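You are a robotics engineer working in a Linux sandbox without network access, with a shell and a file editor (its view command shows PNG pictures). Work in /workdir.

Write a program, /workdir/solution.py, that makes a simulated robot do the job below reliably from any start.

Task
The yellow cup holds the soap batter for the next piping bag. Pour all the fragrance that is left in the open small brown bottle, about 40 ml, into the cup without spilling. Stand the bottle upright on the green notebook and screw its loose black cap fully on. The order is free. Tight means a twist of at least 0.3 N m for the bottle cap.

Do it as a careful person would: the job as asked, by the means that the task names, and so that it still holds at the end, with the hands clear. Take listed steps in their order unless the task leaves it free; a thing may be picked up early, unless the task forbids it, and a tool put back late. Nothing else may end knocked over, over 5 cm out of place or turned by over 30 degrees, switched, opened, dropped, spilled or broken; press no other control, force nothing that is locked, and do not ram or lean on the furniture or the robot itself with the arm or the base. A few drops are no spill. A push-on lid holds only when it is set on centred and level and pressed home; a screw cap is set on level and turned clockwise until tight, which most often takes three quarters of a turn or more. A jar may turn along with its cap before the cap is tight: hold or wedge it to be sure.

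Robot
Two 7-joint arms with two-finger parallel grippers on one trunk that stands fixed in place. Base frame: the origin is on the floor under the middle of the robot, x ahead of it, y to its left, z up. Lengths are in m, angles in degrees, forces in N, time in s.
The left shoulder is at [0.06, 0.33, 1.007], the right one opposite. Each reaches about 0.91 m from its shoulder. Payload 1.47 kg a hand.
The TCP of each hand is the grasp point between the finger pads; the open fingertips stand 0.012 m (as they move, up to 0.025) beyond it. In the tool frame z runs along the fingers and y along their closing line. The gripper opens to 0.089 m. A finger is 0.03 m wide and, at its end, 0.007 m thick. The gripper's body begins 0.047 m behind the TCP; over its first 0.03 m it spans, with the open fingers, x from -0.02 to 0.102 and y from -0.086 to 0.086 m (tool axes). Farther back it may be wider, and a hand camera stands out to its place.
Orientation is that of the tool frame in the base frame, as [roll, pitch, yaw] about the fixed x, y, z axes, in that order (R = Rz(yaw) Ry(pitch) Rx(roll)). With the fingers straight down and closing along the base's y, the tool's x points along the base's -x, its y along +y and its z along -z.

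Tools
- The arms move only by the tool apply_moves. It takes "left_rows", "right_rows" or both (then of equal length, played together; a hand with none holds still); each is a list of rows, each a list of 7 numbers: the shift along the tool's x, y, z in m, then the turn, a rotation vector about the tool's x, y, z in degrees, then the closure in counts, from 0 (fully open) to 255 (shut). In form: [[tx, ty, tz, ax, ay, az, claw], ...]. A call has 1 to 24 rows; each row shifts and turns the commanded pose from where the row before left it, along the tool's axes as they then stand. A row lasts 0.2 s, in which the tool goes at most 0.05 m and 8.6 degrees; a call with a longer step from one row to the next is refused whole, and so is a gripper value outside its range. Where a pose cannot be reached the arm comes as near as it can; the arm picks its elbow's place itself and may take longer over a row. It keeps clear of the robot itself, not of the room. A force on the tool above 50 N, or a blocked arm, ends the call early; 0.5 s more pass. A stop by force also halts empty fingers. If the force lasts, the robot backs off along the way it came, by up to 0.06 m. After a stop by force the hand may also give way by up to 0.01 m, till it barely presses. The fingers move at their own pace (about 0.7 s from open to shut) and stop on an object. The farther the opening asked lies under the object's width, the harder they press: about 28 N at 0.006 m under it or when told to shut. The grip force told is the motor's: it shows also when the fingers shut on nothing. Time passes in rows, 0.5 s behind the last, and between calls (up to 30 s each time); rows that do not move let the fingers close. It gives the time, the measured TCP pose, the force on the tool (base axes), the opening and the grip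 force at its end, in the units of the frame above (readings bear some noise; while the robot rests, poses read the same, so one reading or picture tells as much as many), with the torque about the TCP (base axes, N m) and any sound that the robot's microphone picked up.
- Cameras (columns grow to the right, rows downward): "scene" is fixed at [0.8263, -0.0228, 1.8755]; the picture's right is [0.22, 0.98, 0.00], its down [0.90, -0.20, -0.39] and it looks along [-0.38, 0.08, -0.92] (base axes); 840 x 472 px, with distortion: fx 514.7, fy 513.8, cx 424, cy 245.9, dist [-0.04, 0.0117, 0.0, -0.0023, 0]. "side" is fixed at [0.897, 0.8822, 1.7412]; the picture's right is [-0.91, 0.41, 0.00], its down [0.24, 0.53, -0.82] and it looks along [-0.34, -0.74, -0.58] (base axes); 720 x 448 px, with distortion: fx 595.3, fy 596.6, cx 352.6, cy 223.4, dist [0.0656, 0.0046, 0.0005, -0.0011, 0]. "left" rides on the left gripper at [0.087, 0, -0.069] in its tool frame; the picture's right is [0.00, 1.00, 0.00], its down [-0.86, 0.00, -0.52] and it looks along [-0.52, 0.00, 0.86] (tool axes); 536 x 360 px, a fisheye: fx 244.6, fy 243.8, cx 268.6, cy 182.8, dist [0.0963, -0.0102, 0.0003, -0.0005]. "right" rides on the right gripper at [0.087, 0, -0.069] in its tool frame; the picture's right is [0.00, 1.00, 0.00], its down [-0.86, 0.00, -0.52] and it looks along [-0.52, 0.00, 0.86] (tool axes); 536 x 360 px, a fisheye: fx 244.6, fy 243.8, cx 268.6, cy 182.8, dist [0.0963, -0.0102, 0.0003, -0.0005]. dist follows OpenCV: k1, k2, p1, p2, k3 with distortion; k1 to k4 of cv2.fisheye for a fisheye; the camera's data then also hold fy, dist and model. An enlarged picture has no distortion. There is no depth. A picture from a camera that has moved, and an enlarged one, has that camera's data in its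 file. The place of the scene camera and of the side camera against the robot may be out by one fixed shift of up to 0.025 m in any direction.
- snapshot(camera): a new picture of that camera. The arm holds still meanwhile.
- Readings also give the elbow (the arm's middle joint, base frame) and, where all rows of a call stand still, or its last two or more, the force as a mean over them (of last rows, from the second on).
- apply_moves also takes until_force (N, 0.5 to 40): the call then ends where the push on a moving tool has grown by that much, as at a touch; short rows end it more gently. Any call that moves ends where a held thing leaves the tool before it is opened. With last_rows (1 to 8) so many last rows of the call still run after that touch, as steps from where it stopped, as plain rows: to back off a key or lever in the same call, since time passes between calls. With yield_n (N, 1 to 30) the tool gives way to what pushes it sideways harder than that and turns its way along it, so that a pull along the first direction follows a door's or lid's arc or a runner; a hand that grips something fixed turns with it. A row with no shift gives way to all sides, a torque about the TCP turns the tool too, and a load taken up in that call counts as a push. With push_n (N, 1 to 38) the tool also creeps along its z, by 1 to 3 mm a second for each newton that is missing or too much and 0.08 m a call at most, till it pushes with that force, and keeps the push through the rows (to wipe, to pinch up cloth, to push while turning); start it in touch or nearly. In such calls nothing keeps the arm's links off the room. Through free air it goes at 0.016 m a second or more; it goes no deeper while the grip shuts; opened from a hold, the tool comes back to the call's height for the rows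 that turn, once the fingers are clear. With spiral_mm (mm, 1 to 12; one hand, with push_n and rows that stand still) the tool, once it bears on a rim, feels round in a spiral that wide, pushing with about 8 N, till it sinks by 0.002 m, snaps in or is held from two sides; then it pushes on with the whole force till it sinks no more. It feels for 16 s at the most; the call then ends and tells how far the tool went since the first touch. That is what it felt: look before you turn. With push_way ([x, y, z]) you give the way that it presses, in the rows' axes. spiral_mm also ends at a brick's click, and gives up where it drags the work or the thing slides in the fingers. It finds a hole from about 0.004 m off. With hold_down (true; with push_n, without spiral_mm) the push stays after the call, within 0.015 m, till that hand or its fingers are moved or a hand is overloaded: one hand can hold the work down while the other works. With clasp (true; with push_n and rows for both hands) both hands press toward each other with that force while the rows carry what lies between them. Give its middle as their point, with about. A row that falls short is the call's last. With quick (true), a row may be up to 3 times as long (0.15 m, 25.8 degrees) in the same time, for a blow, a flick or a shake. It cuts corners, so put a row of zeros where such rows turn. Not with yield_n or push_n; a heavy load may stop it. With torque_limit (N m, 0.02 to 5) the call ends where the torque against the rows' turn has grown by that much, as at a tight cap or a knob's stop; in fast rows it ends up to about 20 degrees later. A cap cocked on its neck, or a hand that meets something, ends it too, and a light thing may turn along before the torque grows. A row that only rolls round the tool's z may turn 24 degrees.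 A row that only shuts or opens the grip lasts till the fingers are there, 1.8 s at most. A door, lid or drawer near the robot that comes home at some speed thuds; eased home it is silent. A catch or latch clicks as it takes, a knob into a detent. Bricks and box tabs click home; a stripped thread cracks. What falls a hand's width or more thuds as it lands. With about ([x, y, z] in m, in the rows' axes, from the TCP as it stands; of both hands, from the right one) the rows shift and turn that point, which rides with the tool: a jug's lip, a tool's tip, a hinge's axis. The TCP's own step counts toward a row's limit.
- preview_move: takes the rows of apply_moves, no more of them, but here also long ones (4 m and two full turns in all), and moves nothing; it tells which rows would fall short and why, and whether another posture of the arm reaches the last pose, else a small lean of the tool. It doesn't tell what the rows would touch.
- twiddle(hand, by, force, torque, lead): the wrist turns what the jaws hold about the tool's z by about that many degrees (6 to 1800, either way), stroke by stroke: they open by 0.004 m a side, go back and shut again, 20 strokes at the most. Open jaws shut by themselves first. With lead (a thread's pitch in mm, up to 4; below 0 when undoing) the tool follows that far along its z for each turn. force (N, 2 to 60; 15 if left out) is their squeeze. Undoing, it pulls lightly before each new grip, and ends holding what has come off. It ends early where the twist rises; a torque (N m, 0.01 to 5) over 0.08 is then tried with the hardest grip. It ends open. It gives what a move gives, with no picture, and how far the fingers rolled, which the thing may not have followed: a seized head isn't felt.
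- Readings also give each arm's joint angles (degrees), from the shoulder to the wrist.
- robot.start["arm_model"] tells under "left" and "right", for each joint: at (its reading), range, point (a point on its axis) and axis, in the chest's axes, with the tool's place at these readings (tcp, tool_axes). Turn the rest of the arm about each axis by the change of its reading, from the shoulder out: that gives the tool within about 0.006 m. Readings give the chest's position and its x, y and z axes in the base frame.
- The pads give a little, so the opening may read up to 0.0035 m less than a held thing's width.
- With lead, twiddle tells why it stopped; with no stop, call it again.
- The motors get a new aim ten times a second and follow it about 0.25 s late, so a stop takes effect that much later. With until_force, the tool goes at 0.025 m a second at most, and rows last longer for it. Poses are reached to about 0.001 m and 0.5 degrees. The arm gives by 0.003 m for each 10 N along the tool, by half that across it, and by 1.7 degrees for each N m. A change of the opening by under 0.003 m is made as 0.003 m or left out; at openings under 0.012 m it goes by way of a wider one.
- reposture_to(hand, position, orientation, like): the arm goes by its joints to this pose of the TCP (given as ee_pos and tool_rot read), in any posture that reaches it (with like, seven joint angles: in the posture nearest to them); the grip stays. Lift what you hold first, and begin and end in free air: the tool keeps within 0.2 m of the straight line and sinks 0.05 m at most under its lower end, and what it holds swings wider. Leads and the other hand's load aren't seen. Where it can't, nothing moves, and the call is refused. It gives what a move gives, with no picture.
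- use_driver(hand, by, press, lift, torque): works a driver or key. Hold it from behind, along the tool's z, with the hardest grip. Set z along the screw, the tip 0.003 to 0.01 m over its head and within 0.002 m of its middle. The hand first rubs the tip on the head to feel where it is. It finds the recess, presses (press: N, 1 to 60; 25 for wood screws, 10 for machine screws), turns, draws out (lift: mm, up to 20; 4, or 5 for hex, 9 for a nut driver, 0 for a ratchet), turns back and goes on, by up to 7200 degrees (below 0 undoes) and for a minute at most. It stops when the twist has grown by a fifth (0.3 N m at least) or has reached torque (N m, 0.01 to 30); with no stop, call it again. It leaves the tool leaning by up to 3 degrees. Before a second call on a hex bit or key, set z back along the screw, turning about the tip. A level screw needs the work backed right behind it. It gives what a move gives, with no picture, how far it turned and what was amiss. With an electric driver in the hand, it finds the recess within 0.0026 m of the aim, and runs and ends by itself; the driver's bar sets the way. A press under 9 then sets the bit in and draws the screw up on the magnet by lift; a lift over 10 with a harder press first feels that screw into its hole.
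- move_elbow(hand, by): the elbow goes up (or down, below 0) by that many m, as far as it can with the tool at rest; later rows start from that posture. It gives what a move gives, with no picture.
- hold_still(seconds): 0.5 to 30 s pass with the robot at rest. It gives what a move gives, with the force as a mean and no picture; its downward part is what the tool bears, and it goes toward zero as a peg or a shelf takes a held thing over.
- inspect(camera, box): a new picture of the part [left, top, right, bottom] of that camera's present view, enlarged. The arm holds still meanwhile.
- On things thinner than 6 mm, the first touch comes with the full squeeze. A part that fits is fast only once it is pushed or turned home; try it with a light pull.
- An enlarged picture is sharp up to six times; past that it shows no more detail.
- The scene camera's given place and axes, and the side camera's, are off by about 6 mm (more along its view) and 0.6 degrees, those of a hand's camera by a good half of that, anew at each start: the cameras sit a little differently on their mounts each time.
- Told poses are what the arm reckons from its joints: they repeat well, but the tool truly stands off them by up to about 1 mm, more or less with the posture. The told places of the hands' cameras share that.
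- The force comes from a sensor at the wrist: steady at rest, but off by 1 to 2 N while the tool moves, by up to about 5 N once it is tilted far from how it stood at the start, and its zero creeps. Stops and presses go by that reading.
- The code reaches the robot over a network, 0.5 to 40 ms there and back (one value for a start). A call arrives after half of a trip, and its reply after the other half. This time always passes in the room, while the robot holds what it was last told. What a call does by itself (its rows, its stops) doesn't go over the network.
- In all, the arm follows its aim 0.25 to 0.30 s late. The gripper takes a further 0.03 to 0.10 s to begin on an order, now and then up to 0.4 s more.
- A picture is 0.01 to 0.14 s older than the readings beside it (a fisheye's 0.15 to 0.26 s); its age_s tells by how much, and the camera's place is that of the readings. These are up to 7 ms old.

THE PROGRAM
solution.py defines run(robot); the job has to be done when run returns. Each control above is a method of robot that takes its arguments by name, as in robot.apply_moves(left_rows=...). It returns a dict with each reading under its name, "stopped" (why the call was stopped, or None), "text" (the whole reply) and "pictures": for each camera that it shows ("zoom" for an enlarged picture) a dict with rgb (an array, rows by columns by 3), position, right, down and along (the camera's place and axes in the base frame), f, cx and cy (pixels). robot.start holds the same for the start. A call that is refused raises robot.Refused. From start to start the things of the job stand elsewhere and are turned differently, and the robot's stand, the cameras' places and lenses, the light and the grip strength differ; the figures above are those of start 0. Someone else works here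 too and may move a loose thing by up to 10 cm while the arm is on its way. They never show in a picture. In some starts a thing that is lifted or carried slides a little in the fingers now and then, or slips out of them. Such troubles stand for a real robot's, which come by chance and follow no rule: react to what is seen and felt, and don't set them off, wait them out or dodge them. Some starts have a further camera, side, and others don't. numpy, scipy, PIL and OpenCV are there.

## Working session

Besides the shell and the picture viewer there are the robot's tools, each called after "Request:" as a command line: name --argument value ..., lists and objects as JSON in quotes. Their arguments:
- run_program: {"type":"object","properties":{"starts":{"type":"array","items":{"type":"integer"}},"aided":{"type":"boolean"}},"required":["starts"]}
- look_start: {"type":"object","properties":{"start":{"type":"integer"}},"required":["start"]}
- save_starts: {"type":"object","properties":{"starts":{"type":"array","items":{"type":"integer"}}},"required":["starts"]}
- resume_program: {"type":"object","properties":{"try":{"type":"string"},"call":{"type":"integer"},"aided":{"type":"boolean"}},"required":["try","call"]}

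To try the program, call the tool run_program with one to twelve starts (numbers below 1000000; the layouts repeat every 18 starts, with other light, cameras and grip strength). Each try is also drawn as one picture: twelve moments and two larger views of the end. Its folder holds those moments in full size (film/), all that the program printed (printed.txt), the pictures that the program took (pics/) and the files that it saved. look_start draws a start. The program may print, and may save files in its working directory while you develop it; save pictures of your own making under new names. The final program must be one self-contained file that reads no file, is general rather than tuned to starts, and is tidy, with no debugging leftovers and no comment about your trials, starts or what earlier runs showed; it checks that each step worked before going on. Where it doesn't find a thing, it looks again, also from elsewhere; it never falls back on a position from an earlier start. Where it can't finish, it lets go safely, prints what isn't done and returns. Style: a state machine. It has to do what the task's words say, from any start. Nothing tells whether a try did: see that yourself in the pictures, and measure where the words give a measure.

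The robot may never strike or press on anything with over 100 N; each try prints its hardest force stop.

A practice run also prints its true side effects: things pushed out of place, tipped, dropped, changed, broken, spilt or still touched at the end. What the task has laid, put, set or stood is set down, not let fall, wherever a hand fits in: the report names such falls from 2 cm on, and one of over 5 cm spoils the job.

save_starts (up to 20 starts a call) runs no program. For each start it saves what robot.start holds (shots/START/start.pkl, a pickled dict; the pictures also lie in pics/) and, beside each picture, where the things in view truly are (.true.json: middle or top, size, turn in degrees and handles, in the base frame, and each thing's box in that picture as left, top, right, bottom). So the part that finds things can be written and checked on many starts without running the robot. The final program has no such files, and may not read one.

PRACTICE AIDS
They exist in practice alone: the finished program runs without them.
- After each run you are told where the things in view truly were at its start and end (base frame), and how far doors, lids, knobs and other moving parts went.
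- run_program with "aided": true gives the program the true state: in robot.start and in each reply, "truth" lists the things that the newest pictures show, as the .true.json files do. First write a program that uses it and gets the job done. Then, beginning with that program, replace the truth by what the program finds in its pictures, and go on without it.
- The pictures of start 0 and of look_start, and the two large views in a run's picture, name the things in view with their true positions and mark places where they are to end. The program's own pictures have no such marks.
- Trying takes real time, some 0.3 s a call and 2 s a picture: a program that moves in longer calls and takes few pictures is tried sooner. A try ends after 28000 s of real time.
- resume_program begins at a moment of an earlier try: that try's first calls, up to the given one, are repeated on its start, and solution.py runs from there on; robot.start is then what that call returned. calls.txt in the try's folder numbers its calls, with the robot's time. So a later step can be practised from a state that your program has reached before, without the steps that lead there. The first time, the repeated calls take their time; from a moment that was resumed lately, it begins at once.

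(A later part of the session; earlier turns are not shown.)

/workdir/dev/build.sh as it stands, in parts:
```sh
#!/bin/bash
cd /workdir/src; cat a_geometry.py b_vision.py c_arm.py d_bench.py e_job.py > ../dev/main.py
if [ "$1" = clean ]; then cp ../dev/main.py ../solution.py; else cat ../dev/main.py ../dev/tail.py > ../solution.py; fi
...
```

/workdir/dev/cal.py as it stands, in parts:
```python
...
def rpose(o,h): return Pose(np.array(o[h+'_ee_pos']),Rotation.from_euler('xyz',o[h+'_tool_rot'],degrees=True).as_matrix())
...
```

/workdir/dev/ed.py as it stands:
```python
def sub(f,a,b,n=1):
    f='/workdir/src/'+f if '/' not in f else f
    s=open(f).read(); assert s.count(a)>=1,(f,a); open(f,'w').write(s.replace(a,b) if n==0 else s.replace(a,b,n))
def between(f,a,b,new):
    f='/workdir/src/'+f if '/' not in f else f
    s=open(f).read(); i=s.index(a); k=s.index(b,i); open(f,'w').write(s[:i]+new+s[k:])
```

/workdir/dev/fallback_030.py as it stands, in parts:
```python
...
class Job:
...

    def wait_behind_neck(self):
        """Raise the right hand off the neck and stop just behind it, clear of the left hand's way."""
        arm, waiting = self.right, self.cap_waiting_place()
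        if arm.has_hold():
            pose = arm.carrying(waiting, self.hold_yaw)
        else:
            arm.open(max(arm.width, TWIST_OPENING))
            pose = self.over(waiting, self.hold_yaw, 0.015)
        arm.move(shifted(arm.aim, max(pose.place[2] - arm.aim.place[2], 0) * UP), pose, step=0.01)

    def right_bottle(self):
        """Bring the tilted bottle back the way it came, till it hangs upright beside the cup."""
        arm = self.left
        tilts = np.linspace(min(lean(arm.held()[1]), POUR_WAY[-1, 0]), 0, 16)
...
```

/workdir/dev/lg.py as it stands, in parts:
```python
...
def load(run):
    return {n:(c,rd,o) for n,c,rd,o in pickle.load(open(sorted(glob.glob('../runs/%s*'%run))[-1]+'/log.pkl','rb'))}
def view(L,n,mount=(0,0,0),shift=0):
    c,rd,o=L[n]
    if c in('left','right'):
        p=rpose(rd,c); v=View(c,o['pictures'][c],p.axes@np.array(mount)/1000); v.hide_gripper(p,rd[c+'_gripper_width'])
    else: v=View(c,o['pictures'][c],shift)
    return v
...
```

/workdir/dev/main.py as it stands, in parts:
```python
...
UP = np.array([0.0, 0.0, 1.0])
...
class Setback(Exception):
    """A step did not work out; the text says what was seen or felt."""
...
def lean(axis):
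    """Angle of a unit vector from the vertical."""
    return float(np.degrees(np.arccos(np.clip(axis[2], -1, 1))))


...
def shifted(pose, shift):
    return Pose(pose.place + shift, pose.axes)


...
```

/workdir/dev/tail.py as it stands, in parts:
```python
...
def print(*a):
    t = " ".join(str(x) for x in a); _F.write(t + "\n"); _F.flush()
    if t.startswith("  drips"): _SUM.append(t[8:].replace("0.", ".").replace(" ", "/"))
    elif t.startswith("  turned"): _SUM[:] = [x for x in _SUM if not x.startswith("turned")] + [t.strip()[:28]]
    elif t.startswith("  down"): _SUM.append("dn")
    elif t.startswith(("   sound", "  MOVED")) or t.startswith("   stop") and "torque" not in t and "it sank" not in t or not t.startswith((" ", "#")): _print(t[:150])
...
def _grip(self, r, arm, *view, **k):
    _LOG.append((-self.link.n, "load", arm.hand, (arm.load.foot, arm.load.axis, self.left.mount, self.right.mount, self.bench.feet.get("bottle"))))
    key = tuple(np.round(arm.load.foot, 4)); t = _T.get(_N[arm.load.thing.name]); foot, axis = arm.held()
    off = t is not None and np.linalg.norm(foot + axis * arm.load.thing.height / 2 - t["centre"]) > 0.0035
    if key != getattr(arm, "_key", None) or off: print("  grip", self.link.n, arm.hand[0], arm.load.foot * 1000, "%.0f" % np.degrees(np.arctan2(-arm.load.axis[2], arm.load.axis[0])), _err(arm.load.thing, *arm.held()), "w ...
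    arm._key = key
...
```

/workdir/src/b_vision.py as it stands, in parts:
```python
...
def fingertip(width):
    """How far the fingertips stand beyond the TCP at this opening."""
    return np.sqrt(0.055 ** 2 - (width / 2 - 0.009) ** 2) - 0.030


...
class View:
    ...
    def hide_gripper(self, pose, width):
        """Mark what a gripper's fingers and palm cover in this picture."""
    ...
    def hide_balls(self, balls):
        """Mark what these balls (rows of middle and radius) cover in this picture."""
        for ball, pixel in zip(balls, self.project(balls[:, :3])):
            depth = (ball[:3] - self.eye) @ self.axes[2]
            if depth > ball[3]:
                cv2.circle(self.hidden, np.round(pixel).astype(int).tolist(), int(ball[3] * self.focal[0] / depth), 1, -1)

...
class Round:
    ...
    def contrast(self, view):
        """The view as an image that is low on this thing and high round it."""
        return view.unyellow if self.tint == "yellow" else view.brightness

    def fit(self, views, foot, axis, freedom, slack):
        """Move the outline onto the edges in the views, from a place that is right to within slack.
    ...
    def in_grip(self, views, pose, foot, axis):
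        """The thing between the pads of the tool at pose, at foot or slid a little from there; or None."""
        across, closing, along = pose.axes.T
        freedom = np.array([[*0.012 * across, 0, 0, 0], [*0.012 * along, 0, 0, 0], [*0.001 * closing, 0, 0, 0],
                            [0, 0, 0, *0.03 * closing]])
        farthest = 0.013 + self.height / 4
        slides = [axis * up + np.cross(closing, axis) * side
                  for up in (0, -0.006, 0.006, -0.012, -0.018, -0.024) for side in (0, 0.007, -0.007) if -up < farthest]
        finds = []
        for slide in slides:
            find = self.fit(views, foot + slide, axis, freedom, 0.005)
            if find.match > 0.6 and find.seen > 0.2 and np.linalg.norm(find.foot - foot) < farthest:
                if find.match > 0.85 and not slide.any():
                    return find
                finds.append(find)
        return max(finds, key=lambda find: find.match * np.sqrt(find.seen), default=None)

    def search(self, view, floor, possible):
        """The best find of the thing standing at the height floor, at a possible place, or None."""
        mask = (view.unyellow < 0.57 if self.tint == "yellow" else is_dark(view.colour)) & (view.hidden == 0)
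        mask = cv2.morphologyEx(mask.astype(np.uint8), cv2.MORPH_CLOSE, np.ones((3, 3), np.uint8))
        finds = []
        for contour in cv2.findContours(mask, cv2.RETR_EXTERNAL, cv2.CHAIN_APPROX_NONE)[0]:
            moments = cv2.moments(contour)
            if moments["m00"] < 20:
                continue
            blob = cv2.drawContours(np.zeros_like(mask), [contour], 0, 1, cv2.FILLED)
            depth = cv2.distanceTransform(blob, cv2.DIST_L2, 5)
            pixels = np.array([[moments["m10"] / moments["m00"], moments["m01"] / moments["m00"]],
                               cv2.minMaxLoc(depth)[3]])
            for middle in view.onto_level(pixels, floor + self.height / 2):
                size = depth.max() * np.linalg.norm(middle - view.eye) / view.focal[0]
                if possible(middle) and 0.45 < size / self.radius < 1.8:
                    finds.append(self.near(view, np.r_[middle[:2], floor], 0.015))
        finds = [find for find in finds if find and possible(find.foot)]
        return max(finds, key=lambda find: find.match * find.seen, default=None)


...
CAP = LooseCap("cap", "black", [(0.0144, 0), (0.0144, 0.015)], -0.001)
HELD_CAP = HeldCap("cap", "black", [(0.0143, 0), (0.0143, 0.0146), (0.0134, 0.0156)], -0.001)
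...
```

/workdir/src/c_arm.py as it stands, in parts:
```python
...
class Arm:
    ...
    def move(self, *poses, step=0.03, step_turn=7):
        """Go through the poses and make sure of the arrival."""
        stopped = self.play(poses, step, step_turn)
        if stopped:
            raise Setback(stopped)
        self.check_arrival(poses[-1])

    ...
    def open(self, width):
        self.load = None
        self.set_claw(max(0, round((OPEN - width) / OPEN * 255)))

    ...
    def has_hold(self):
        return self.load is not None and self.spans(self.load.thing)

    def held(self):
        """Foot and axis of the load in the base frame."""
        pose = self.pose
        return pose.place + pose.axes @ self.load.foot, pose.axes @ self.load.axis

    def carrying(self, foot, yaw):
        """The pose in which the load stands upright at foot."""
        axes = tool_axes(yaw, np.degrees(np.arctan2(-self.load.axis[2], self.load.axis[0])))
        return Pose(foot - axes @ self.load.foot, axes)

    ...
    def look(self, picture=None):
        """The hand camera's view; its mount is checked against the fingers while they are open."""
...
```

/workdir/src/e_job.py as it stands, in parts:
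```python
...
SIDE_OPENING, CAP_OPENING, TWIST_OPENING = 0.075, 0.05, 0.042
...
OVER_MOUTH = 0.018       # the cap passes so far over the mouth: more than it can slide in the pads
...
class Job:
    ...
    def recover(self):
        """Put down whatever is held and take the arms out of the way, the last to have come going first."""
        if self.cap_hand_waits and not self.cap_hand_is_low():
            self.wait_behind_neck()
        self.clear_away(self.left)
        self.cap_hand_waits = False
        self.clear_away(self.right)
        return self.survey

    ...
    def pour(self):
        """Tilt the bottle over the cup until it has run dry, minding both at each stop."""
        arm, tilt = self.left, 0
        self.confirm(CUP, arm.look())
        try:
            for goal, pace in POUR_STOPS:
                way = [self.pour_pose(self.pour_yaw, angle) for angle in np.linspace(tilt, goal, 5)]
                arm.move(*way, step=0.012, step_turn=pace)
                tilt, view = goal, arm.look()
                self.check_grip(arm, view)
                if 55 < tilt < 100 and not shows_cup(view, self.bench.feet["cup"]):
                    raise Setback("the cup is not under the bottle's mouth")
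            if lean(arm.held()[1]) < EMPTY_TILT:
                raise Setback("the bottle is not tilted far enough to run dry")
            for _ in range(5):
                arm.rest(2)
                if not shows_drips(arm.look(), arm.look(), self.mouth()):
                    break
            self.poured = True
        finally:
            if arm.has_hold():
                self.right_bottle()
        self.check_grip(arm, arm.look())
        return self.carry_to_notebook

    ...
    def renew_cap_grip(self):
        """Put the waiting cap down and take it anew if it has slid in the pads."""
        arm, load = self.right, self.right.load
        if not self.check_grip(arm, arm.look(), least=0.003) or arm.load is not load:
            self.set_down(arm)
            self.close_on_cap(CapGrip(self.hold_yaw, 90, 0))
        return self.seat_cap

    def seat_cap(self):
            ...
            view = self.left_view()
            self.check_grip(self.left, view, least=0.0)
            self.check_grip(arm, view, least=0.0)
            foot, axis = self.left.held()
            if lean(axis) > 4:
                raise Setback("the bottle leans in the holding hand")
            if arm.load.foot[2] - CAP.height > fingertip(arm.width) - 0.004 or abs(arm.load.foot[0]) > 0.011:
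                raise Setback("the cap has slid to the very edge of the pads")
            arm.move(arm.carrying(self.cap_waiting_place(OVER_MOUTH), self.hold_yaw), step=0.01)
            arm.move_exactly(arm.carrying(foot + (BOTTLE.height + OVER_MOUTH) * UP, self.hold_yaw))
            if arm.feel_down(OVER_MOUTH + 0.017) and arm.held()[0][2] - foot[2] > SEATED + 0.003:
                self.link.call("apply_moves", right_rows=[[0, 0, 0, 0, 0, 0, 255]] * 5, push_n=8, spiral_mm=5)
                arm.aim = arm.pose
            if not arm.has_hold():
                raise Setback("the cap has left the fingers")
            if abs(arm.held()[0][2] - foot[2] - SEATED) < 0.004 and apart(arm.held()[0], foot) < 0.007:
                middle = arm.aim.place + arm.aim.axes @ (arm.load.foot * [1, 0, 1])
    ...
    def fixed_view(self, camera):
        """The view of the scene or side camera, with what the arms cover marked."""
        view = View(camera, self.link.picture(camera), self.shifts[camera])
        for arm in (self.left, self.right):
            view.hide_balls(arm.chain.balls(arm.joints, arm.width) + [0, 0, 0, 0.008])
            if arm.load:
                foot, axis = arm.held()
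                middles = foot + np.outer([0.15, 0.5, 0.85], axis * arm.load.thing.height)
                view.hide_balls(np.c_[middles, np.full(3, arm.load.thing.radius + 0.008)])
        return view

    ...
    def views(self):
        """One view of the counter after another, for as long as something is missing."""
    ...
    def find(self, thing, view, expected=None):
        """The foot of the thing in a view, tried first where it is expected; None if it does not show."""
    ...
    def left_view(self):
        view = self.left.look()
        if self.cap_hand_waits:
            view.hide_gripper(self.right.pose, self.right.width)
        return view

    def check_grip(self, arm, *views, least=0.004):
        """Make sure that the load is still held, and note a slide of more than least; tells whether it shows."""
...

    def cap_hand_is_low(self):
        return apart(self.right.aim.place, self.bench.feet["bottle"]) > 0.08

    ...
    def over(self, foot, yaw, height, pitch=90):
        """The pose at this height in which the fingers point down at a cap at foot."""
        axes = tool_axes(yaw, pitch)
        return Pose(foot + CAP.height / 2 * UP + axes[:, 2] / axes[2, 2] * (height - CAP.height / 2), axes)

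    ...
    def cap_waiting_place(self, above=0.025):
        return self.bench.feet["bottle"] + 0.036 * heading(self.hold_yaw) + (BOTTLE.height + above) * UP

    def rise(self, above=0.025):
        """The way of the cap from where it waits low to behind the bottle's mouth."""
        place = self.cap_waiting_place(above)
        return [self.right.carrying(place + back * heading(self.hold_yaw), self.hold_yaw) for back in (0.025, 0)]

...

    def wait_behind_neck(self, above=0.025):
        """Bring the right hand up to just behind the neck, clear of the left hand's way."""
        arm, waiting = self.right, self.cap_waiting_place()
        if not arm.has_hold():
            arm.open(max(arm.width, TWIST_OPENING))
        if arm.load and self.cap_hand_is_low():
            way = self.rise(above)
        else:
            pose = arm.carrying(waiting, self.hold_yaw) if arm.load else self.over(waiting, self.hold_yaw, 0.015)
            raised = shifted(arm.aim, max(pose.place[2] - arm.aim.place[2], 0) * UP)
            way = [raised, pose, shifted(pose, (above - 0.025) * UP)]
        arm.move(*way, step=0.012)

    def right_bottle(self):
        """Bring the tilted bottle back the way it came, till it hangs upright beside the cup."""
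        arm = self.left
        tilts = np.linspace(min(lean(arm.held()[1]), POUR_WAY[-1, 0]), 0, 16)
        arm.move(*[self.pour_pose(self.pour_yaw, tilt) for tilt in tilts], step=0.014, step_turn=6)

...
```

View /workdir/m0.png

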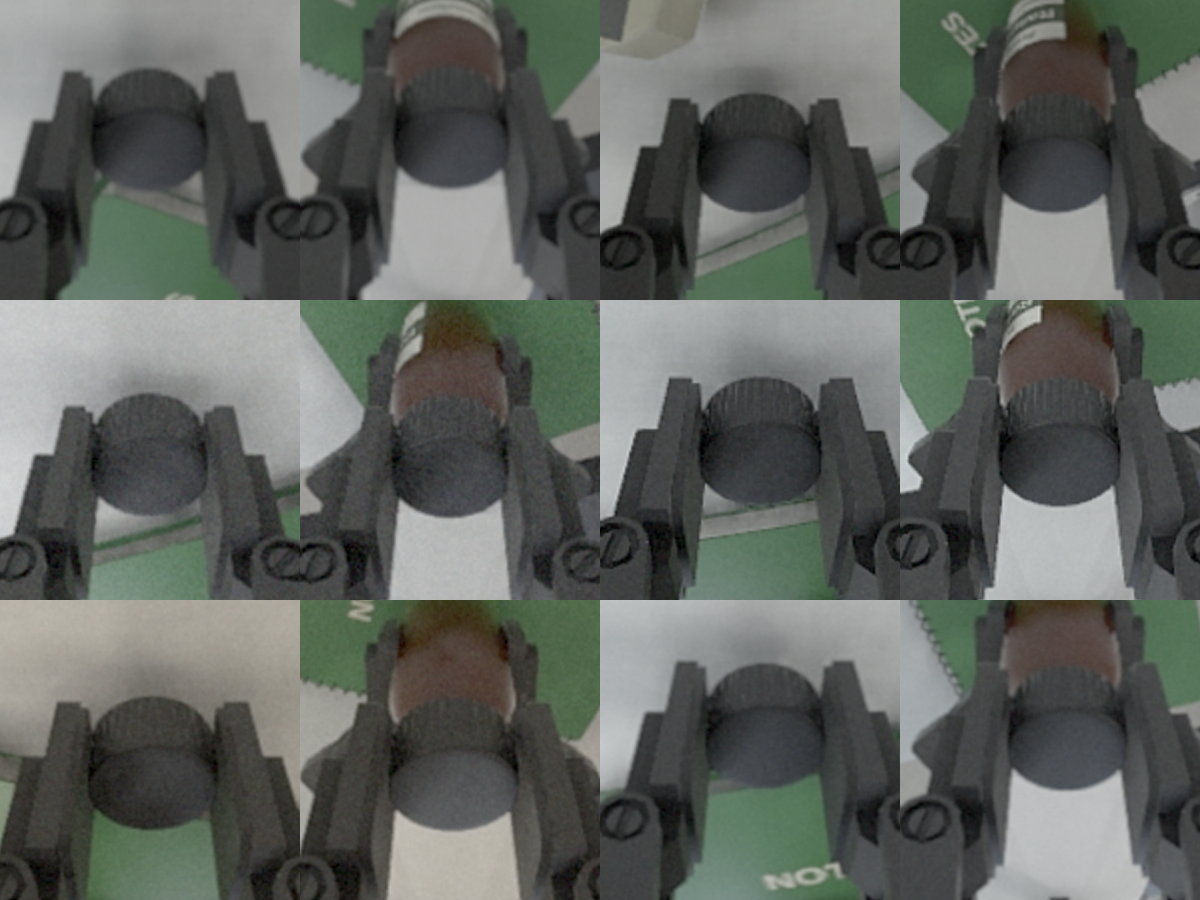

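```bash
cd /workdir/dev && cat > s2.py <<'E'
from lg import *
rng=np.random.default_rng(0)
import time
for s in range(3,9):
    L=load('044_start%d'%s)
    nr=[n for n in sorted(L) if n>0 and L[n][0]=='right' and L[n][1]['right_gripper_width']<0.035]
    nl=[n for n in sorted(L) if n>nr[-1] and L[n][0]=='left'][0]
    foot,axis,ml,mr,bot=L[-nl][2]
    vl=view(L,nl,ml*1000); rd=L[nl][1]; p=rpose(rd,'right'); vl.hide_gripper(p,rd['right_gripper_width'])
    vr=view(L,nr[-1],mr*1000); vr.hide_balls(np.array([[*bot+h*UP,r] for h,r in ((0.03,0.026),(0.07,0.026),(0.1,0.013))])); vr.eye=vr.eye+p.place-rpose(L[nr[-1]][1],'right').place
    v0=view(L,nr[0],mr*1000); p0=rpose(L[nr[0]][1],'right')
    ref=p.place+p.axes@foot; res=[]
    t0=time.time()
    for k in range(24):
        a=k*2*np.pi/12; d=(0.007 if k<12 else 0.012)*np.array([np.cos(a),0,np.sin(a)]); f0=ref+p.axes@d
        a1=HELD_CAP.in_grip([vl],p,f0,UP); j=HELD_CAP.in_grip([vl,vr],p,f0,UP); a2=j and HELD_CAP.in_grip([vl],p,j.foot,j.axis)
        r=HELD_CAP.in_grip([v0],p0,p0.place+p0.axes@(foot+d),UP)
        res.append([99 if f is None else np.linalg.norm(f.foot-ref)*1000 for f in (a1,j,a2)]+[99 if r is None else np.linalg.norm((p0.axes.T@(r.foot-p0.place)-foot)*[1,0,1])*1000, j.match*10 if j else 0])
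    res=np.array(res); print(s,'mount r',mr*1000,'%.2f'%((time.time()-t0)/24)); print(res.T)
E
python s2.py
```

```text
3 mount r [-2.6 -3.1 -4.7] 0.29
[[0.2 0.3 0.3 0.3 0.3 0.3 0.3 0.3 0.3 0.3 0.3 0.3 0.3 0.2 0.3 0.3 0.3 0.3 0.3 0.3 0.3 0.3 0.3 0.3]
 [0.5 0.5 0.5 0.5 0.5 0.5 0.5 0.5 0.6 0.5 0.5 0.5 0.5 0.5 0.5 0.5 0.5 0.5 0.5 0.5 0.5 0.5 0.5 0.5]
 [0.3 0.3 0.3 0.3 0.3 0.3 0.3 0.3 0.3 0.3 0.3 0.3 0.3 0.3 0.3 0.3 0.3 0.3 0.3 0.3 0.3 0.3 0.3 0.3]
 [1.4 1.4 1.3 1.3 1.3 1.2 1.2 1.3 1.3 1.2 1.4 1.3 1.4 1.2 1.2 1.2 1.2 1.2 1.2 1.2 1.3 1.3 1.4 1.5]
 [9.5 9.5 9.5 9.6 9.5 9.5 9.5 9.5 9.  9.6 9.6 9.6 9.5 9.6 9.5 9.5 9.6 9.5 9.5 9.2 9.5 9.5 9.5 9.6]]
4 mount r [ 4.4 -1.1 -4. ] 0.22
[[ 0.1  0.1  0.1  0.2  0.2  0.2  0.2  0.2 11.6 11.6 11.3  0.2  0.1  0.1  0.2  0.1  0.2  0.2  0.2 11.7  0.2  0.2  0.2  0.1]
 [ 0.1  0.1  0.1  0.1  0.1  0.1  0.1  0.1  0.1  0.1  0.1  0.1  0.1  0.1  0.1  0.1  0.1  0.1  0.1  0.1  0.1  0.1  0.1  0.1]
 [ 0.2  0.2  0.2  0.2  0.2  0.2  0.2  0.2  0.2  0.2  0.2  0.2  0.2  0.2  0.2  0.2  0.2  0.2  0.2  0.2  0.2  0.2  0.2  0.2]
 [ 0.5  0.5  0.5  0.5  0.5  0.5  0.5  0.4  0.4  0.4  0.6  0.6  0.5  0.5  0.4  0.4  0.4  0.4  0.3  0.4  0.4  0.5  0.6  0.6]
 [ 9.9 10.   9.9  9.9  9.9 10.   9.8  9.9  9.9  9.9  9.9  9.9  9.8  9.9  9.9  9.9  9.9  9.9  9.8  9.9  9.8  9.9  9.9  9.9]]
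5 mount r [ 1.  -1.1 -2.4] 0.21
[[0.1 0.1 0.1 0.  0.  0.  0.  0.  0.  0.  0.  0.1 0.  0.1 0.1 0.1 0.  0.  0.  0.1 0.1 0.  0.1 0. ]
 [2.2 2.2 2.2 2.1 2.2 2.2 2.2 2.1 2.2 2.2 2.2 2.1 2.2 2.2 2.2 2.2 2.2 2.2 2.2 2.2 2.2 2.2 2.2 2.2]
 [0.1 0.1 0.1 0.1 0.1 0.1 0.1 0.1 0.1 0.1 0.1 0.1 0.1 0.1 0.1 0.1 0.1 0.1 0.1 0.1 0.1 0.1 0.1 0.1]
 [1.7 1.7 1.7 1.7 1.7 1.7 1.7 1.7 1.7 1.7 1.7 1.7 1.7 1.7 1.7 1.7 1.7 1.7 1.7 1.7 1.7 1.7 1.7 1.7]
 [9.6 9.6 9.8 9.8 9.6 9.8 9.6 9.6 9.9 9.6 9.9 9.9 9.8 9.6 9.8 9.7 9.8 9.8 9.7 9.9 9.9 9.9 9.9 9.8]]
6 mount r [-3.9  0.2  3. ] 0.33
[[0.1 0.1 0.1 0.1 0.5 7.2 7.4 6.1 0.1 0.1 0.1 0.1 0.1 0.1 0.1 0.1 0.3 7.3 7.9 7.8 7.1 6.5 0.1 0.1]
 [0.5 0.5 0.5 0.5 0.5 0.5 0.5 0.5 0.5 0.5 0.5 0.5 0.5 0.4 0.5 0.5 0.5 0.5 0.5 0.5 0.5 0.5 0.5 0.5]
 [0.1 0.1 0.1 0.1 0.1 6.6 0.1 0.1 0.7 0.1 6.5 0.7 0.3 0.1 0.1 0.1 6.8 0.1 0.1 0.1 0.1 0.1 0.1 0.8]
 [2.5 2.4 2.4 2.4 2.4 2.3 2.4 2.4 2.3 2.4 2.5 2.5 2.4 2.4 2.3 2.3 2.3 2.3 2.2 2.3 2.4 2.4 2.5 2.5]
 [8.7 8.7 8.7 8.8 8.7 8.7 8.7 8.6 8.7 8.7 8.6 8.8 8.6 8.6 8.7 8.6 8.6 8.6 8.7 8.6 8.8 8.7 8.6 8.7]]
7 mount r [-5.  -1.1  9.1] 0.22
[[0.4 0.3 0.3 0.3 0.3 0.3 0.3 0.3 0.3 0.3 0.3 0.4 0.3 0.3 0.3 0.3 0.4 0.3 0.3 0.3 0.3 0.4 0.3 0.3]
 [0.3 0.3 0.4 0.3 0.3 0.3 0.4 0.4 0.4 0.4 0.3 0.4 0.3 0.4 0.4 0.3 0.4 0.4 0.3 0.4 0.4 0.4 0.3 0.3]
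 [0.3 0.3 0.3 0.4 0.4 0.3 0.3 0.3 0.3 0.3 0.3 0.3 0.3 0.3 0.3 0.3 0.3 0.3 0.4 0.3 0.3 0.3 0.4 0.3]
 [0.6 0.5 0.6 0.5 0.5 0.5 0.5 0.5 0.5 0.6 0.6 0.6 0.5 0.5 0.5 0.5 0.5 0.5 0.5 0.5 0.5 0.6 0.6 0.6]
 [9.6 9.6 9.5 9.6 9.6 9.4 9.6 9.6 9.6 9.6 9.6 9.6 9.6 9.6 9.6 9.6 9.5 9.6 9.5 8.6 9.6 9.6 9.6 9.6]]
8 mount r [-3.7 -1.8 -1.4] 0.21
[[0.2 0.2 0.2 0.2 0.2 0.2 0.2 0.2 0.2 0.2 0.2 0.1 0.2 0.2 0.2 0.2 0.2 0.2 0.2 0.2 0.2 0.2 0.2 0.1]
 [0.7 0.7 0.7 0.7 0.7 0.7 0.7 0.7 0.7 0.7 0.7 0.7 0.7 0.7 0.7 0.7 0.7 0.7 0.7 0.7 0.7 0.7 0.7 0.7]
 [0.2 0.2 0.2 0.2 0.2 0.2 0.2 0.2 0.2 0.2 0.2 0.2 0.2 0.2 0.2 0.2 0.2 0.2 0.2 0.2 0.2 0.2 0.2 0.2]
 [3.  3.  3.  2.9 2.9 2.9 2.9 3.  3.  3.  3.  3.  3.1 3.  2.9 2.9 2.9 2.9 2.9 2.9 3.  3.1 3.1 3. ]
 [9.9 9.8 9.8 9.8 9.8 9.8 9.9 9.8 9.9 9.8 9.8 9.8 9.8 9.8 9.8 9.8 9.8 9.8 9.8 9.5 9.8 9.8 9.8 9.8]]
```

```bash
cd /workdir/runs && cat 044_start5/trace.txt | head -50
```

```text
# begin 0 t 0.0
# recover 0 t 0.0
# survey 4 t 14.8
  find cap scene  False
# take_bottle 8 t 17.1
  confirm bottle err [-0.7  4.1  0.0] tilt 0
  confirm bottle err [0.3 3.7 0.0] tilt 0
  confirm bottle err [-0.2  2.7  0.0] tilt 0
  height 0.8999 True [-1.6  0.9 -1.9] 0.92
  confirm bottle err [-1.2  1.4 -0.1] tilt 0
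# carry_to_cup 29 t 34.3
  grip 32 l [-45.0  -0.0  23.6] 20 err [-1.2 -0.1 -0.0] tilt 0 w 0.0475
# pour 41 t 45.2
  confirm cup err [-2.2  1.7 -0.1] tilt 0
  grip 52 l [-46.6   0.1  27.4] 20 err [-2.3  4.1  0.5] tilt 76 w 0.0475
  grip 55 l [-46.6   0.1  27.4] 20 err [-1.8  4.9  1.2] tilt 92 w 0.0475
  grip 58 l [-45.8  -0.2  23.2] 20 err [-2.2  0.2  1.9] tilt 106 w 0.0475
  grip 61 l [-45.8  -0.2  23.2] 20 err [-1.7  1.2  2.5] tilt 125 w 0.0473
  grip 64 l [-46.8   0.8  27.9] 20 err [-0.3  5.5  4.0] tilt 150 w 0.0473
  grip 78 l [-46.5  -0.6  20.2] 20 err [-1.9 -0.1  1.5] tilt 1 w 0.0456
# carry_to_notebook 78 t 92.6
  grip 89 l [-54.1  -0.9  18.6] 20 err [-3.0  1.1  0.5] tilt 2 w 0.0456
  feel True z 0.9587 foot 0.9016
  down {'cup': [664, 199, 900], 'cap': [548, 1, 900], 'bottle': [602, 16, 900]}
  confirm bottle err [-0.8  1.6 -0.1] tilt 0
# carry_to_notebook 97 t 111.7
  grip 100 l [-58.7  -1.2  30.6] 20 err [-0.4  1.5  1.0] tilt 1 w 0.0456
  feel True z 0.9797 foot 0.9142
  down {'cup': [664, 199, 900], 'cap': [548, 1, 900], 'bottle': [591, -79, 913]}
  confirm bottle err [-1.4  2.0 -0.1] tilt 0
# carry_to_notebook 110 t 125.3
  grip 113 l [-44.4   0.0  24.1] 20 err [-1.1  1.0 -0.7] tilt 1 w 0.0456
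  feel True z 0.9630 foot 0.9130
  down {'cup': [664, 199, 900], 'cap': [548, 1, 900], 'bottle': [529, -137, 913]}
# recover 117 t 133.8
# survey 122 t 142.3
  find cap scene err [-1.5  0.4 -0.1] tilt 0 False
# take_cap 126 t 144.7
  confirm cap err [-2.8  2.2 -0.1] tilt 0 [ 0.0  0.0 10.0]
  feel True z 0.9231 
# carry_cap 146 t 165.3
# hold_bottle 147 t 169.9
  confirm bottle err [-0.3  2.9 -0.1] tilt 0
  confirm bottle err [-0.6  2.4 -0.1] tilt 0
  confirm bottle err [-0.5  1.6 -0.1] tilt 0
# renew_cap_grip 164 t 187.3
  cap fit (array([-0.1, -1.1, -0.4]), '0.91 0.55')
  grip 166 r [ 0.5  0.0 25.8] 90 err [-2.1  1.2  0.8] tilt 0 w 0.0288
# seat_cap 166 t 188.3
  grip 172 l [-45.3  -1.0  19.6] 15 err [-0.8  1.7  0.5] tilt 0 w 0.0473
```

```bash
cd /workdir/dev && python - <<'E'
from ed import *
sub('b_vision.py','''        """The thing between the pads of the tool at pose, at foot or slid a little from there; or None."""
''','''        """The thing between the pads of the tool at pose, at foot or slid a little from there; or None.

        The first view is measured; the others tell apart places that look alike in it.
        """
''')
between('b_vision.py','''                if find.match > 0.85 and not slide.any():''','''    def search(''','''                finds.append(find)
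                if find.match > 0.85 and not slide.any():
                    break
        best = max(finds, key=lambda find: find.match * np.sqrt(find.seen), default=None)
        return self.fit(views[:1], best.foot, best.axis, freedom / 3, 0.002) if best and views[1:] else best

''')
between('e_job.py','''            self.wait_behind_neck()
            arm.look()''','''            arm.move(arm.carrying(self.cap_waiting_place(OVER_MOUTH)''','''            foot = self.measure_grips()
''')
sub('e_job.py','''    def cap_hand_is_low(self):''','''    def measure_grips(self):
        """Show the cap, just behind the neck, to both hands' cameras; returns the bottle's foot."""
        arm = self.right
        self.wait_behind_neck()
        from_above, before = arm.look(), arm.pose.place
        from_above.hide_load(self.left)
        arm.move(arm.carrying(self.cap_waiting_place(0.005), self.hold_yaw), step=0.01)
        view = self.left_view()
        from_above.eye += arm.pose.place - before    # that camera has gone down with the cap
        self.check_grip(self.left, view, least=0.0)
        self.check_grip(arm, view, from_above, least=0.0)
        foot, axis = self.left.held()
        if lean(axis) > 4:
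            raise Setback("the bottle leans in the holding hand")
        if arm.load.foot[2] - CAP.height > fingertip(arm.width) - 0.004 or abs(arm.load.foot[0]) > 0.011:
            raise Setback("the cap has slid to the very edge of the pads")
        return foot

    def cap_hand_is_low(self):''')
sub('e_job.py','from_above.hide_load(self.left)','from_above.hide_balls(self.left.load_balls())')
between('e_job.py','''                foot, axis = arm.held()
                middles =''','''        return view

    def enlarged''','''                view.hide_balls(arm.load_balls() + [0, 0, 0, 0.008])
''')
sub('c_arm.py','''    def carrying(self''','''    def load_balls(self):
        """Balls that together enclose the load."""
        thing, (foot, axis) = self.load.thing, self.held()
        heights = np.linspace(0.1, 0.9, 5) * thing.height
        return np.c_[foot + np.outer(heights, axis), np.interp(heights, *thing.profile.T[::-1]) + 0.002]

    def carrying(self''')
sub('e_job.py','self.check_grip(arm, arm.look(), least=0.003)','self.check_grip(arm, arm.look())')
between('e_job.py','''    def wait_behind_neck(self''','''    def right_bottle''','''    def wait_behind_neck(self):
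        """Bring the right hand up to just behind the neck, clear of the left hand's way."""
        arm, waiting = self.right, self.cap_waiting_place()
        if not arm.has_hold():
            arm.open(max(arm.width, TWIST_OPENING))
        if arm.load and self.cap_hand_is_low():
            way = self.rise()
        else:
            pose = arm.carrying(waiting, self.hold_yaw) if arm.load else self.over(waiting, self.hold_yaw, 0.015)
            way = [shifted(arm.aim, max(pose.place[2] - arm.aim.place[2], 0) * UP), pose]
        arm.move(*way, step=0.012)

''')
sub('e_job.py','def rise(self, above=0.025):','def rise(self):')
sub('e_job.py','place = self.cap_waiting_place(above)\n','place = self.cap_waiting_place()\n')
s=open('tail.py').read()
s=s.replace('''    key = tuple(np.round''','''    key = tuple(np.round''')
open('tail.py','w').write(s)
E
cd .. && dev/build.sh; sed -n '/def seat_cap/,/def screw_cap/p' src/e_job.py
```

```text
1723 ../dev/main.py
    def seat_cap(self):
        """Set the cap level on the neck, as the hands' cameras see both, and feel it home."""
        arm = self.right
        for _ in range(3):
            foot = self.measure_grips()
            arm.move(arm.carrying(self.cap_waiting_place(OVER_MOUTH), self.hold_yaw), step=0.01)
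            arm.move_exactly(arm.carrying(foot + (BOTTLE.height + OVER_MOUTH) * UP, self.hold_yaw))
            if arm.feel_down(OVER_MOUTH + 0.017) and arm.held()[0][2] - foot[2] > SEATED + 0.003:
                self.link.call("apply_moves", right_rows=[[0, 0, 0, 0, 0, 0, 255]] * 5, push_n=8, spiral_mm=5)
                arm.aim = arm.pose
            if not arm.has_hold():
                raise Setback("the cap has left the fingers")
            if abs(arm.held()[0][2] - foot[2] - SEATED) < 0.004 and apart(arm.held()[0], foot) < 0.007:
                middle = arm.aim.place + arm.aim.axes @ (arm.load.foot * [1, 0, 1])
                self.twist_place = np.r_[middle[:2], foot[2] + TWIST_HEIGHT]
                self.cap_on, self.turned = True, 0.0
                arm.open(TWIST_OPENING)
                arm.relax()
                return self.screw_cap
        raise Setback("the cap does not go down over the neck")

    def screw_cap(self):
```

Request:
run_program --starts '[9,10,11,12,13,14,15,16,17]' --aided true

```text
start 9: the program ran to its end; ended at 292 s after 242 calls; force stops 0; side effects: none; picture: runs/045_start9/film.png
truly, at the start (base frame, m): fragrance bottle middle [0.598, 0.061, 0.956], turned 163.0 degrees; plastic cup middle [0.622, 0.265, 0.959], turned 86.0 degrees; notebook middle [0.563, -0.308, 0.906], turned -89.0 degrees; bottle cap middle [0.5, 0.0, 0.908], turned -90.0 degrees
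truly, at the end (base frame, m): fragrance bottle middle [0.554, -0.317, 0.969], turned 125.0 degrees; plastic cup middle [0.622, 0.265, 0.959], turned 86.0 degrees; notebook middle [0.563, -0.308, 0.906], turned -89.0 degrees; bottle cap middle [0.554, -0.317, 1.02], turned -81.0 degrees; teaspoon middle [0.58, -0.52, 0.907], turned -15.0 degrees; silicone spatula middle [0.537, -0.63, 0.904], turned -6.0 degrees
truly, parts that move: yellow clip bar turns from 0 (shut) to 60 (open) degrees: 52 at the start, 52 to 52 on the way, 52 at the end; yellow clip hook turns from 0 (shut) to 20 (open) degrees: -0 at the start, -0 to -0 on the way, -0 at the end; tare key slides from 0 (shut) to 2 (open) mm: -0 at the start, -0 to -0 on the way, -0 at the end; top right unit drawer slides from 0 (shut) to 475 (open) mm: 0 at the start, 0 to 0 on the way, 0 at the end
The cap is tight at 0.41 N m, after 352 degrees.
The job is done.
cpu 15 dn dn

start 10: the program ran to its end; ended at 306 s after 253 calls; force stops 0; side effects: none; picture: runs/045_start10/film.png
truly, at the start (base frame, m): fragrance bottle middle [0.599, 0.031, 0.956], turned 77.0 degrees; plastic cup middle [0.534, 0.309, 0.959], turned -14.0 degrees; notebook middle [0.455, -0.2, 0.906], turned -3.0 degrees; bottle cap middle [0.45, 0.05, 0.908], turned -90.0 degrees
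truly, at the end (base frame, m): fragrance bottle middle [0.46, -0.206, 0.969], turned 50.0 degrees; plastic cup middle [0.534, 0.309, 0.959], turned -14.0 degrees; notebook middle [0.455, -0.2, 0.906], turned -3.0 degrees; silicone spatula middle [0.488, -0.58, 0.904], turned -6.0 degrees; teaspoon middle [0.53, -0.47, 0.907], turned -15.0 degrees; bottle cap middle [0.46, -0.206, 1.02], turned -94.0 degrees; batter jug middle [0.711, -0.621, 0.973], turned 30.0 degrees
truly, parts that move: tare key slides from 0 (shut) to 2 (open) mm: -0 at the start, -0 to -0 on the way, -0 at the end; yellow clip bar turns from 0 (shut) to 60 (open) degrees: 52 at the start, 52 to 52 on the way, 52 at the end; yellow clip hook turns from 0 (shut) to 20 (open) degrees: -0 at the start, -0 to -0 on the way, -0 at the end
The cap is tight at 0.42 N m, after 353 degrees.
The job is done.
cpu 16 dn dn dn

start 11: the program ran to its end; ended at 337 s after 286 calls; force stops 0; side effects: none; picture: runs/045_start11/film.png
truly, at the start (base frame, m): fragrance bottle middle [0.719, 0.013, 0.956], turned -34.0 degrees; plastic cup middle [0.686, 0.192, 0.959], turned 180.0 degrees; notebook middle [0.553, -0.316, 0.906], turned 132.0 degrees
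truly, at the end (base frame, m): fragrance bottle middle [0.551, -0.313, 0.969], turned -65.0 degrees; plastic cup middle [0.686, 0.192, 0.959], turned 180.0 degrees; notebook middle [0.553, -0.316, 0.906], turned 132.0 degrees; bottle cap middle [0.551, -0.313, 1.02], turned -79.0 degrees; silicone spatula middle [0.587, -0.63, 0.904], turned -6.0 degrees; teaspoon middle [0.63, -0.52, 0.907], turned -15.0 degrees
truly, parts that move: tare key slides from 0 (shut) to 2 (open) mm: -0 at the start, -0 to -0 on the way, -0 at the end; yellow clip bar turns from 0 (shut) to 60 (open) degrees: 52 at the start, 52 to 52 on the way, 52 at the end; yellow clip hook turns from 0 (shut) to 20 (open) degrees: -0 at the start, -0 to -0 on the way, -0 at the end; top right unit drawer slides from 0 (shut) to 475 (open) mm: 0 at the start, 0 to 0 on the way, 0 at the end
carry_to_cup: the bottle is not where it was seen
The cap is tight at 0.43 N m, after 351 degrees.
The job is done.
cpu 14 dn dn SP dn

start 12: the program ran to its end; ended at 307 s after 249 calls; force stops 0; side effects: none; picture: runs/045_start12/film.png
truly, at the start (base frame, m): fragrance bottle middle [0.6, 0.047, 0.956], turned 107.0 degrees; plastic cup middle [0.626, 0.26, 0.959], turned 24.0 degrees; notebook middle [0.574, -0.234, 0.906], turned 149.0 degrees; bottle cap middle [0.5, 0.0, 0.908], turned -90.0 degrees
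truly, at the end (base frame, m): fragrance bottle middle [0.573, -0.231, 0.969], turned 71.0 degrees; plastic cup middle [0.626, 0.26, 0.959], turned 24.0 degrees; notebook middle [0.574, -0.234, 0.906], turned 149.0 degrees; teaspoon middle [0.58, -0.52, 0.907], turned -15.0 degrees; silicone spatula middle [0.537, -0.63, 0.904], turned -6.0 degrees; bottle cap middle [0.573, -0.231, 1.02], turned -84.0 degrees
truly, parts that move: yellow clip bar turns from 0 (shut) to 60 (open) degrees: 52 at the start, 52 to 52 on the way, 52 at the end; yellow clip hook turns from 0 (shut) to 20 (open) degrees: -0 at the start, -0 to -0 on the way, -0 at the end; tare key slides from 0 (shut) to 2 (open) mm: -0 at the start, -0 to -0 on the way, -0 at the end
The cap is tight at 0.42 N m, after 352 degrees.
The job is done.
cpu 15 dn dn dn

start 13: the program ran to its end; ended at 305 s after 257 calls; force stops 0; side effects: none; picture: runs/045_start13/film.png
truly, at the start (base frame, m): fragrance bottle middle [0.778, 0.065, 0.956], turned -125.0 degrees; plastic cup middle [0.68, 0.207, 0.959], turned -161.0 degrees; notebook middle [0.629, -0.259, 0.906], turned 151.0 degrees; bottle cap middle [0.55, 0.05, 0.908], turned -90.0 degrees
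truly, at the end (base frame, m): fragrance bottle middle [0.628, -0.257, 0.969], turned -161.0 degrees; plastic cup middle [0.68, 0.207, 0.959], turned -161.0 degrees; notebook middle [0.629, -0.259, 0.906], turned 151.0 degrees; silicone spatula middle [0.588, -0.58, 0.904], turned -6.0 degrees; bottle cap middle [0.628, -0.257, 1.02], turned -81.0 degrees; teaspoon middle [0.63, -0.47, 0.907], turned -15.0 degrees
truly, parts that move: yellow clip bar turns from 0 (shut) to 60 (open) degrees: 52 at the start, 52 to 52 on the way, 52 at the end; tare key slides from 0 (shut) to 2 (open) mm: -0 at the start, -0 to -0 on the way, -0 at the end; yellow clip hook turns from 0 (shut) to 20 (open) degrees: -0 at the start, -0 to -0 on the way, -0 at the end; top right unit drawer slides from 0 (shut) to 475 (open) mm: 0 at the start, 0 to 0 on the way, 0 at the end
The cap is tight at 0.42 N m, after 353 degrees.
The job is done.
cpu 13 dn dn

start 14: the program ran to its end; ended at 293 s after 236 calls; force stops 0; side effects: none; picture: runs/045_start14/film.png
truly, at the start (base frame, m): fragrance bottle middle [0.666, -0.036, 0.956], turned 61.0 degrees; plastic cup middle [0.666, 0.157, 0.959], turned -36.0 degrees; notebook middle [0.57, -0.298, 0.906], turned 105.0 degrees; bottle cap middle [0.55, 0.0, 0.908], turned -90.0 degrees
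truly, at the end (base frame, m): fragrance bottle middle [0.568, -0.3, 0.969], turned 30.0 degrees; plastic cup middle [0.666, 0.157, 0.959], turned -36.0 degrees; notebook middle [0.57, -0.298, 0.906], turned 105.0 degrees; bottle cap middle [0.568, -0.3, 1.02], turned -80.0 degrees; silicone spatula middle [0.588, -0.63, 0.904], turned -6.0 degrees; teaspoon middle [0.63, -0.52, 0.907], turned -15.0 degrees
truly, parts that move: tare key slides from 0 (shut) to 2 (open) mm: -0 at the start, -0 to -0 on the way, -0 at the end; yellow clip bar turns from 0 (shut) to 60 (open) degrees: 52 at the start, 52 to 52 on the way, 52 at the end; yellow clip hook turns from 0 (shut) to 20 (open) degrees: -0 at the start, -0 to -0 on the way, -0 at the end; top right unit drawer slides from 0 (shut) to 475 (open) mm: 0 at the start, 0 to 0 on the way, 0 at the end
The cap is tight at 0.43 N m, after 353 degrees.
The job is done.
cpu 14 dn dn

start 15: the program ran to its end; ended at 296 s after 245 calls; force stops 0; side effects: none; picture: runs/045_start15/film.png
truly, at the start (base frame, m): fragrance bottle middle [0.692, 0.066, 0.956], turned 153.0 degrees; plastic cup middle [0.675, 0.233, 0.959], turned -115.0 degrees; notebook middle [0.562, -0.248, 0.906], turned -45.0 degrees; bottle cap middle [0.55, 0.05, 0.908], turned -90.0 degrees
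truly, at the end (base frame, m): fragrance bottle middle [0.558, -0.259, 0.969], turned 123.0 degrees; plastic cup middle [0.675, 0.233, 0.959], turned -115.0 degrees; notebook middle [0.562, -0.248, 0.906], turned -45.0 degrees; bottle cap middle [0.558, -0.259, 1.02], turned -84.0 degrees; silicone spatula middle [0.587, -0.58, 0.904], turned -6.0 degrees; teaspoon middle [0.63, -0.47, 0.907], turned -15.0 degrees
truly, parts that move: tare key slides from 0 (shut) to 2 (open) mm: -0 at the start, -0 to -0 on the way, -0 at the end; yellow clip bar turns from 0 (shut) to 60 (open) degrees: 52 at the start, 52 to 52 on the way, 52 at the end; yellow clip hook turns from 0 (shut) to 20 (open) degrees: -0 at the start, -0 to -0 on the way, -0 at the end; top right unit drawer slides from 0 (shut) to 475 (open) mm: 0 at the start, 0 to 0 on the way, 0 at the end
The cap is tight at 0.43 N m, after 356 degrees.
The job is done.
cpu 13 dn dn

start 16: the program ran to its end; ended at 290 s after 242 calls; force stops 0; side effects: none; picture: runs/045_start16/film.png
truly, at the start (base frame, m): fragrance bottle middle [0.687, 0.007, 0.956], turned -162.0 degrees; plastic cup middle [0.593, 0.141, 0.959], turned -167.0 degrees; notebook middle [0.498, -0.312, 0.906], turned -157.0 degrees; bottle cap middle [0.5, 0.0, 0.908], turned -90.0 degrees
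truly, at the end (base frame, m): fragrance bottle middle [0.493, -0.307, 0.969], turned 159.0 degrees; plastic cup middle [0.593, 0.141, 0.959], turned -167.0 degrees; notebook middle [0.498, -0.312, 0.906], turned -157.0 degrees; bottle cap middle [0.493, -0.307, 1.02], turned -80.0 degrees; teaspoon middle [0.58, -0.52, 0.907], turned -15.0 degrees; silicone spatula middle [0.537, -0.63, 0.904], turned -6.0 degrees
truly, parts that move: yellow clip bar turns from 0 (shut) to 60 (open) degrees: 52 at the start, 52 to 52 on the way, 52 at the end; tare key slides from 0 (shut) to 2 (open) mm: -0 at the start, -0 to -0 on the way, -0 at the end; yellow clip hook turns from 0 (shut) to 20 (open) degrees: -0 at the start, -0 to -0 on the way, -0 at the end; top right unit drawer slides from 0 (shut) to 475 (open) mm: 0 at the start, 0 to 0 on the way, 0 at the end
The cap is tight at 0.42 N m, after 352 degrees.
The job is done.
cpu 15 dn dn

start 17: the program ran to its end; ended at 298 s after 242 calls; force stops 0; side effects: none; picture: runs/045_start17/film.png
truly, at the start (base frame, m): fragrance bottle middle [0.584, -0.051, 0.956], turned 69.0 degrees; plastic cup middle [0.588, 0.147, 0.959], turned 78.0 degrees; notebook middle [0.555, -0.218, 0.906], turned 93.0 degrees; bottle cap middle [0.5, 0.0, 0.908], turned -90.0 degrees
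truly, at the end (base frame, m): fragrance bottle middle [0.552, -0.22, 0.969], turned 47.0 degrees; plastic cup middle [0.588, 0.147, 0.959], turned 78.0 degrees; notebook middle [0.555, -0.218, 0.906], turned 93.0 degrees; teaspoon middle [0.58, -0.52, 0.907], turned -15.0 degrees; bottle cap middle [0.552, -0.22, 1.02], turned -80.0 degrees; silicone spatula middle [0.538, -0.63, 0.904], turned -6.0 degrees
truly, parts that move: tare key slides from 0 (shut) to 2 (open) mm: -0 at the start, -0 to -0 on the way, -0 at the end; yellow clip bar turns from 0 (shut) to 60 (open) degrees: 52 at the start, 52 to 52 on the way, 52 at the end; yellow clip hook turns from 0 (shut) to 20 (open) degrees: -0 at the start, -0 to -0 on the way, -0 at the end
The cap is tight at 0.43 N m, after 353 degrees.
The job is done.
cpu 14 dn dn dn
```

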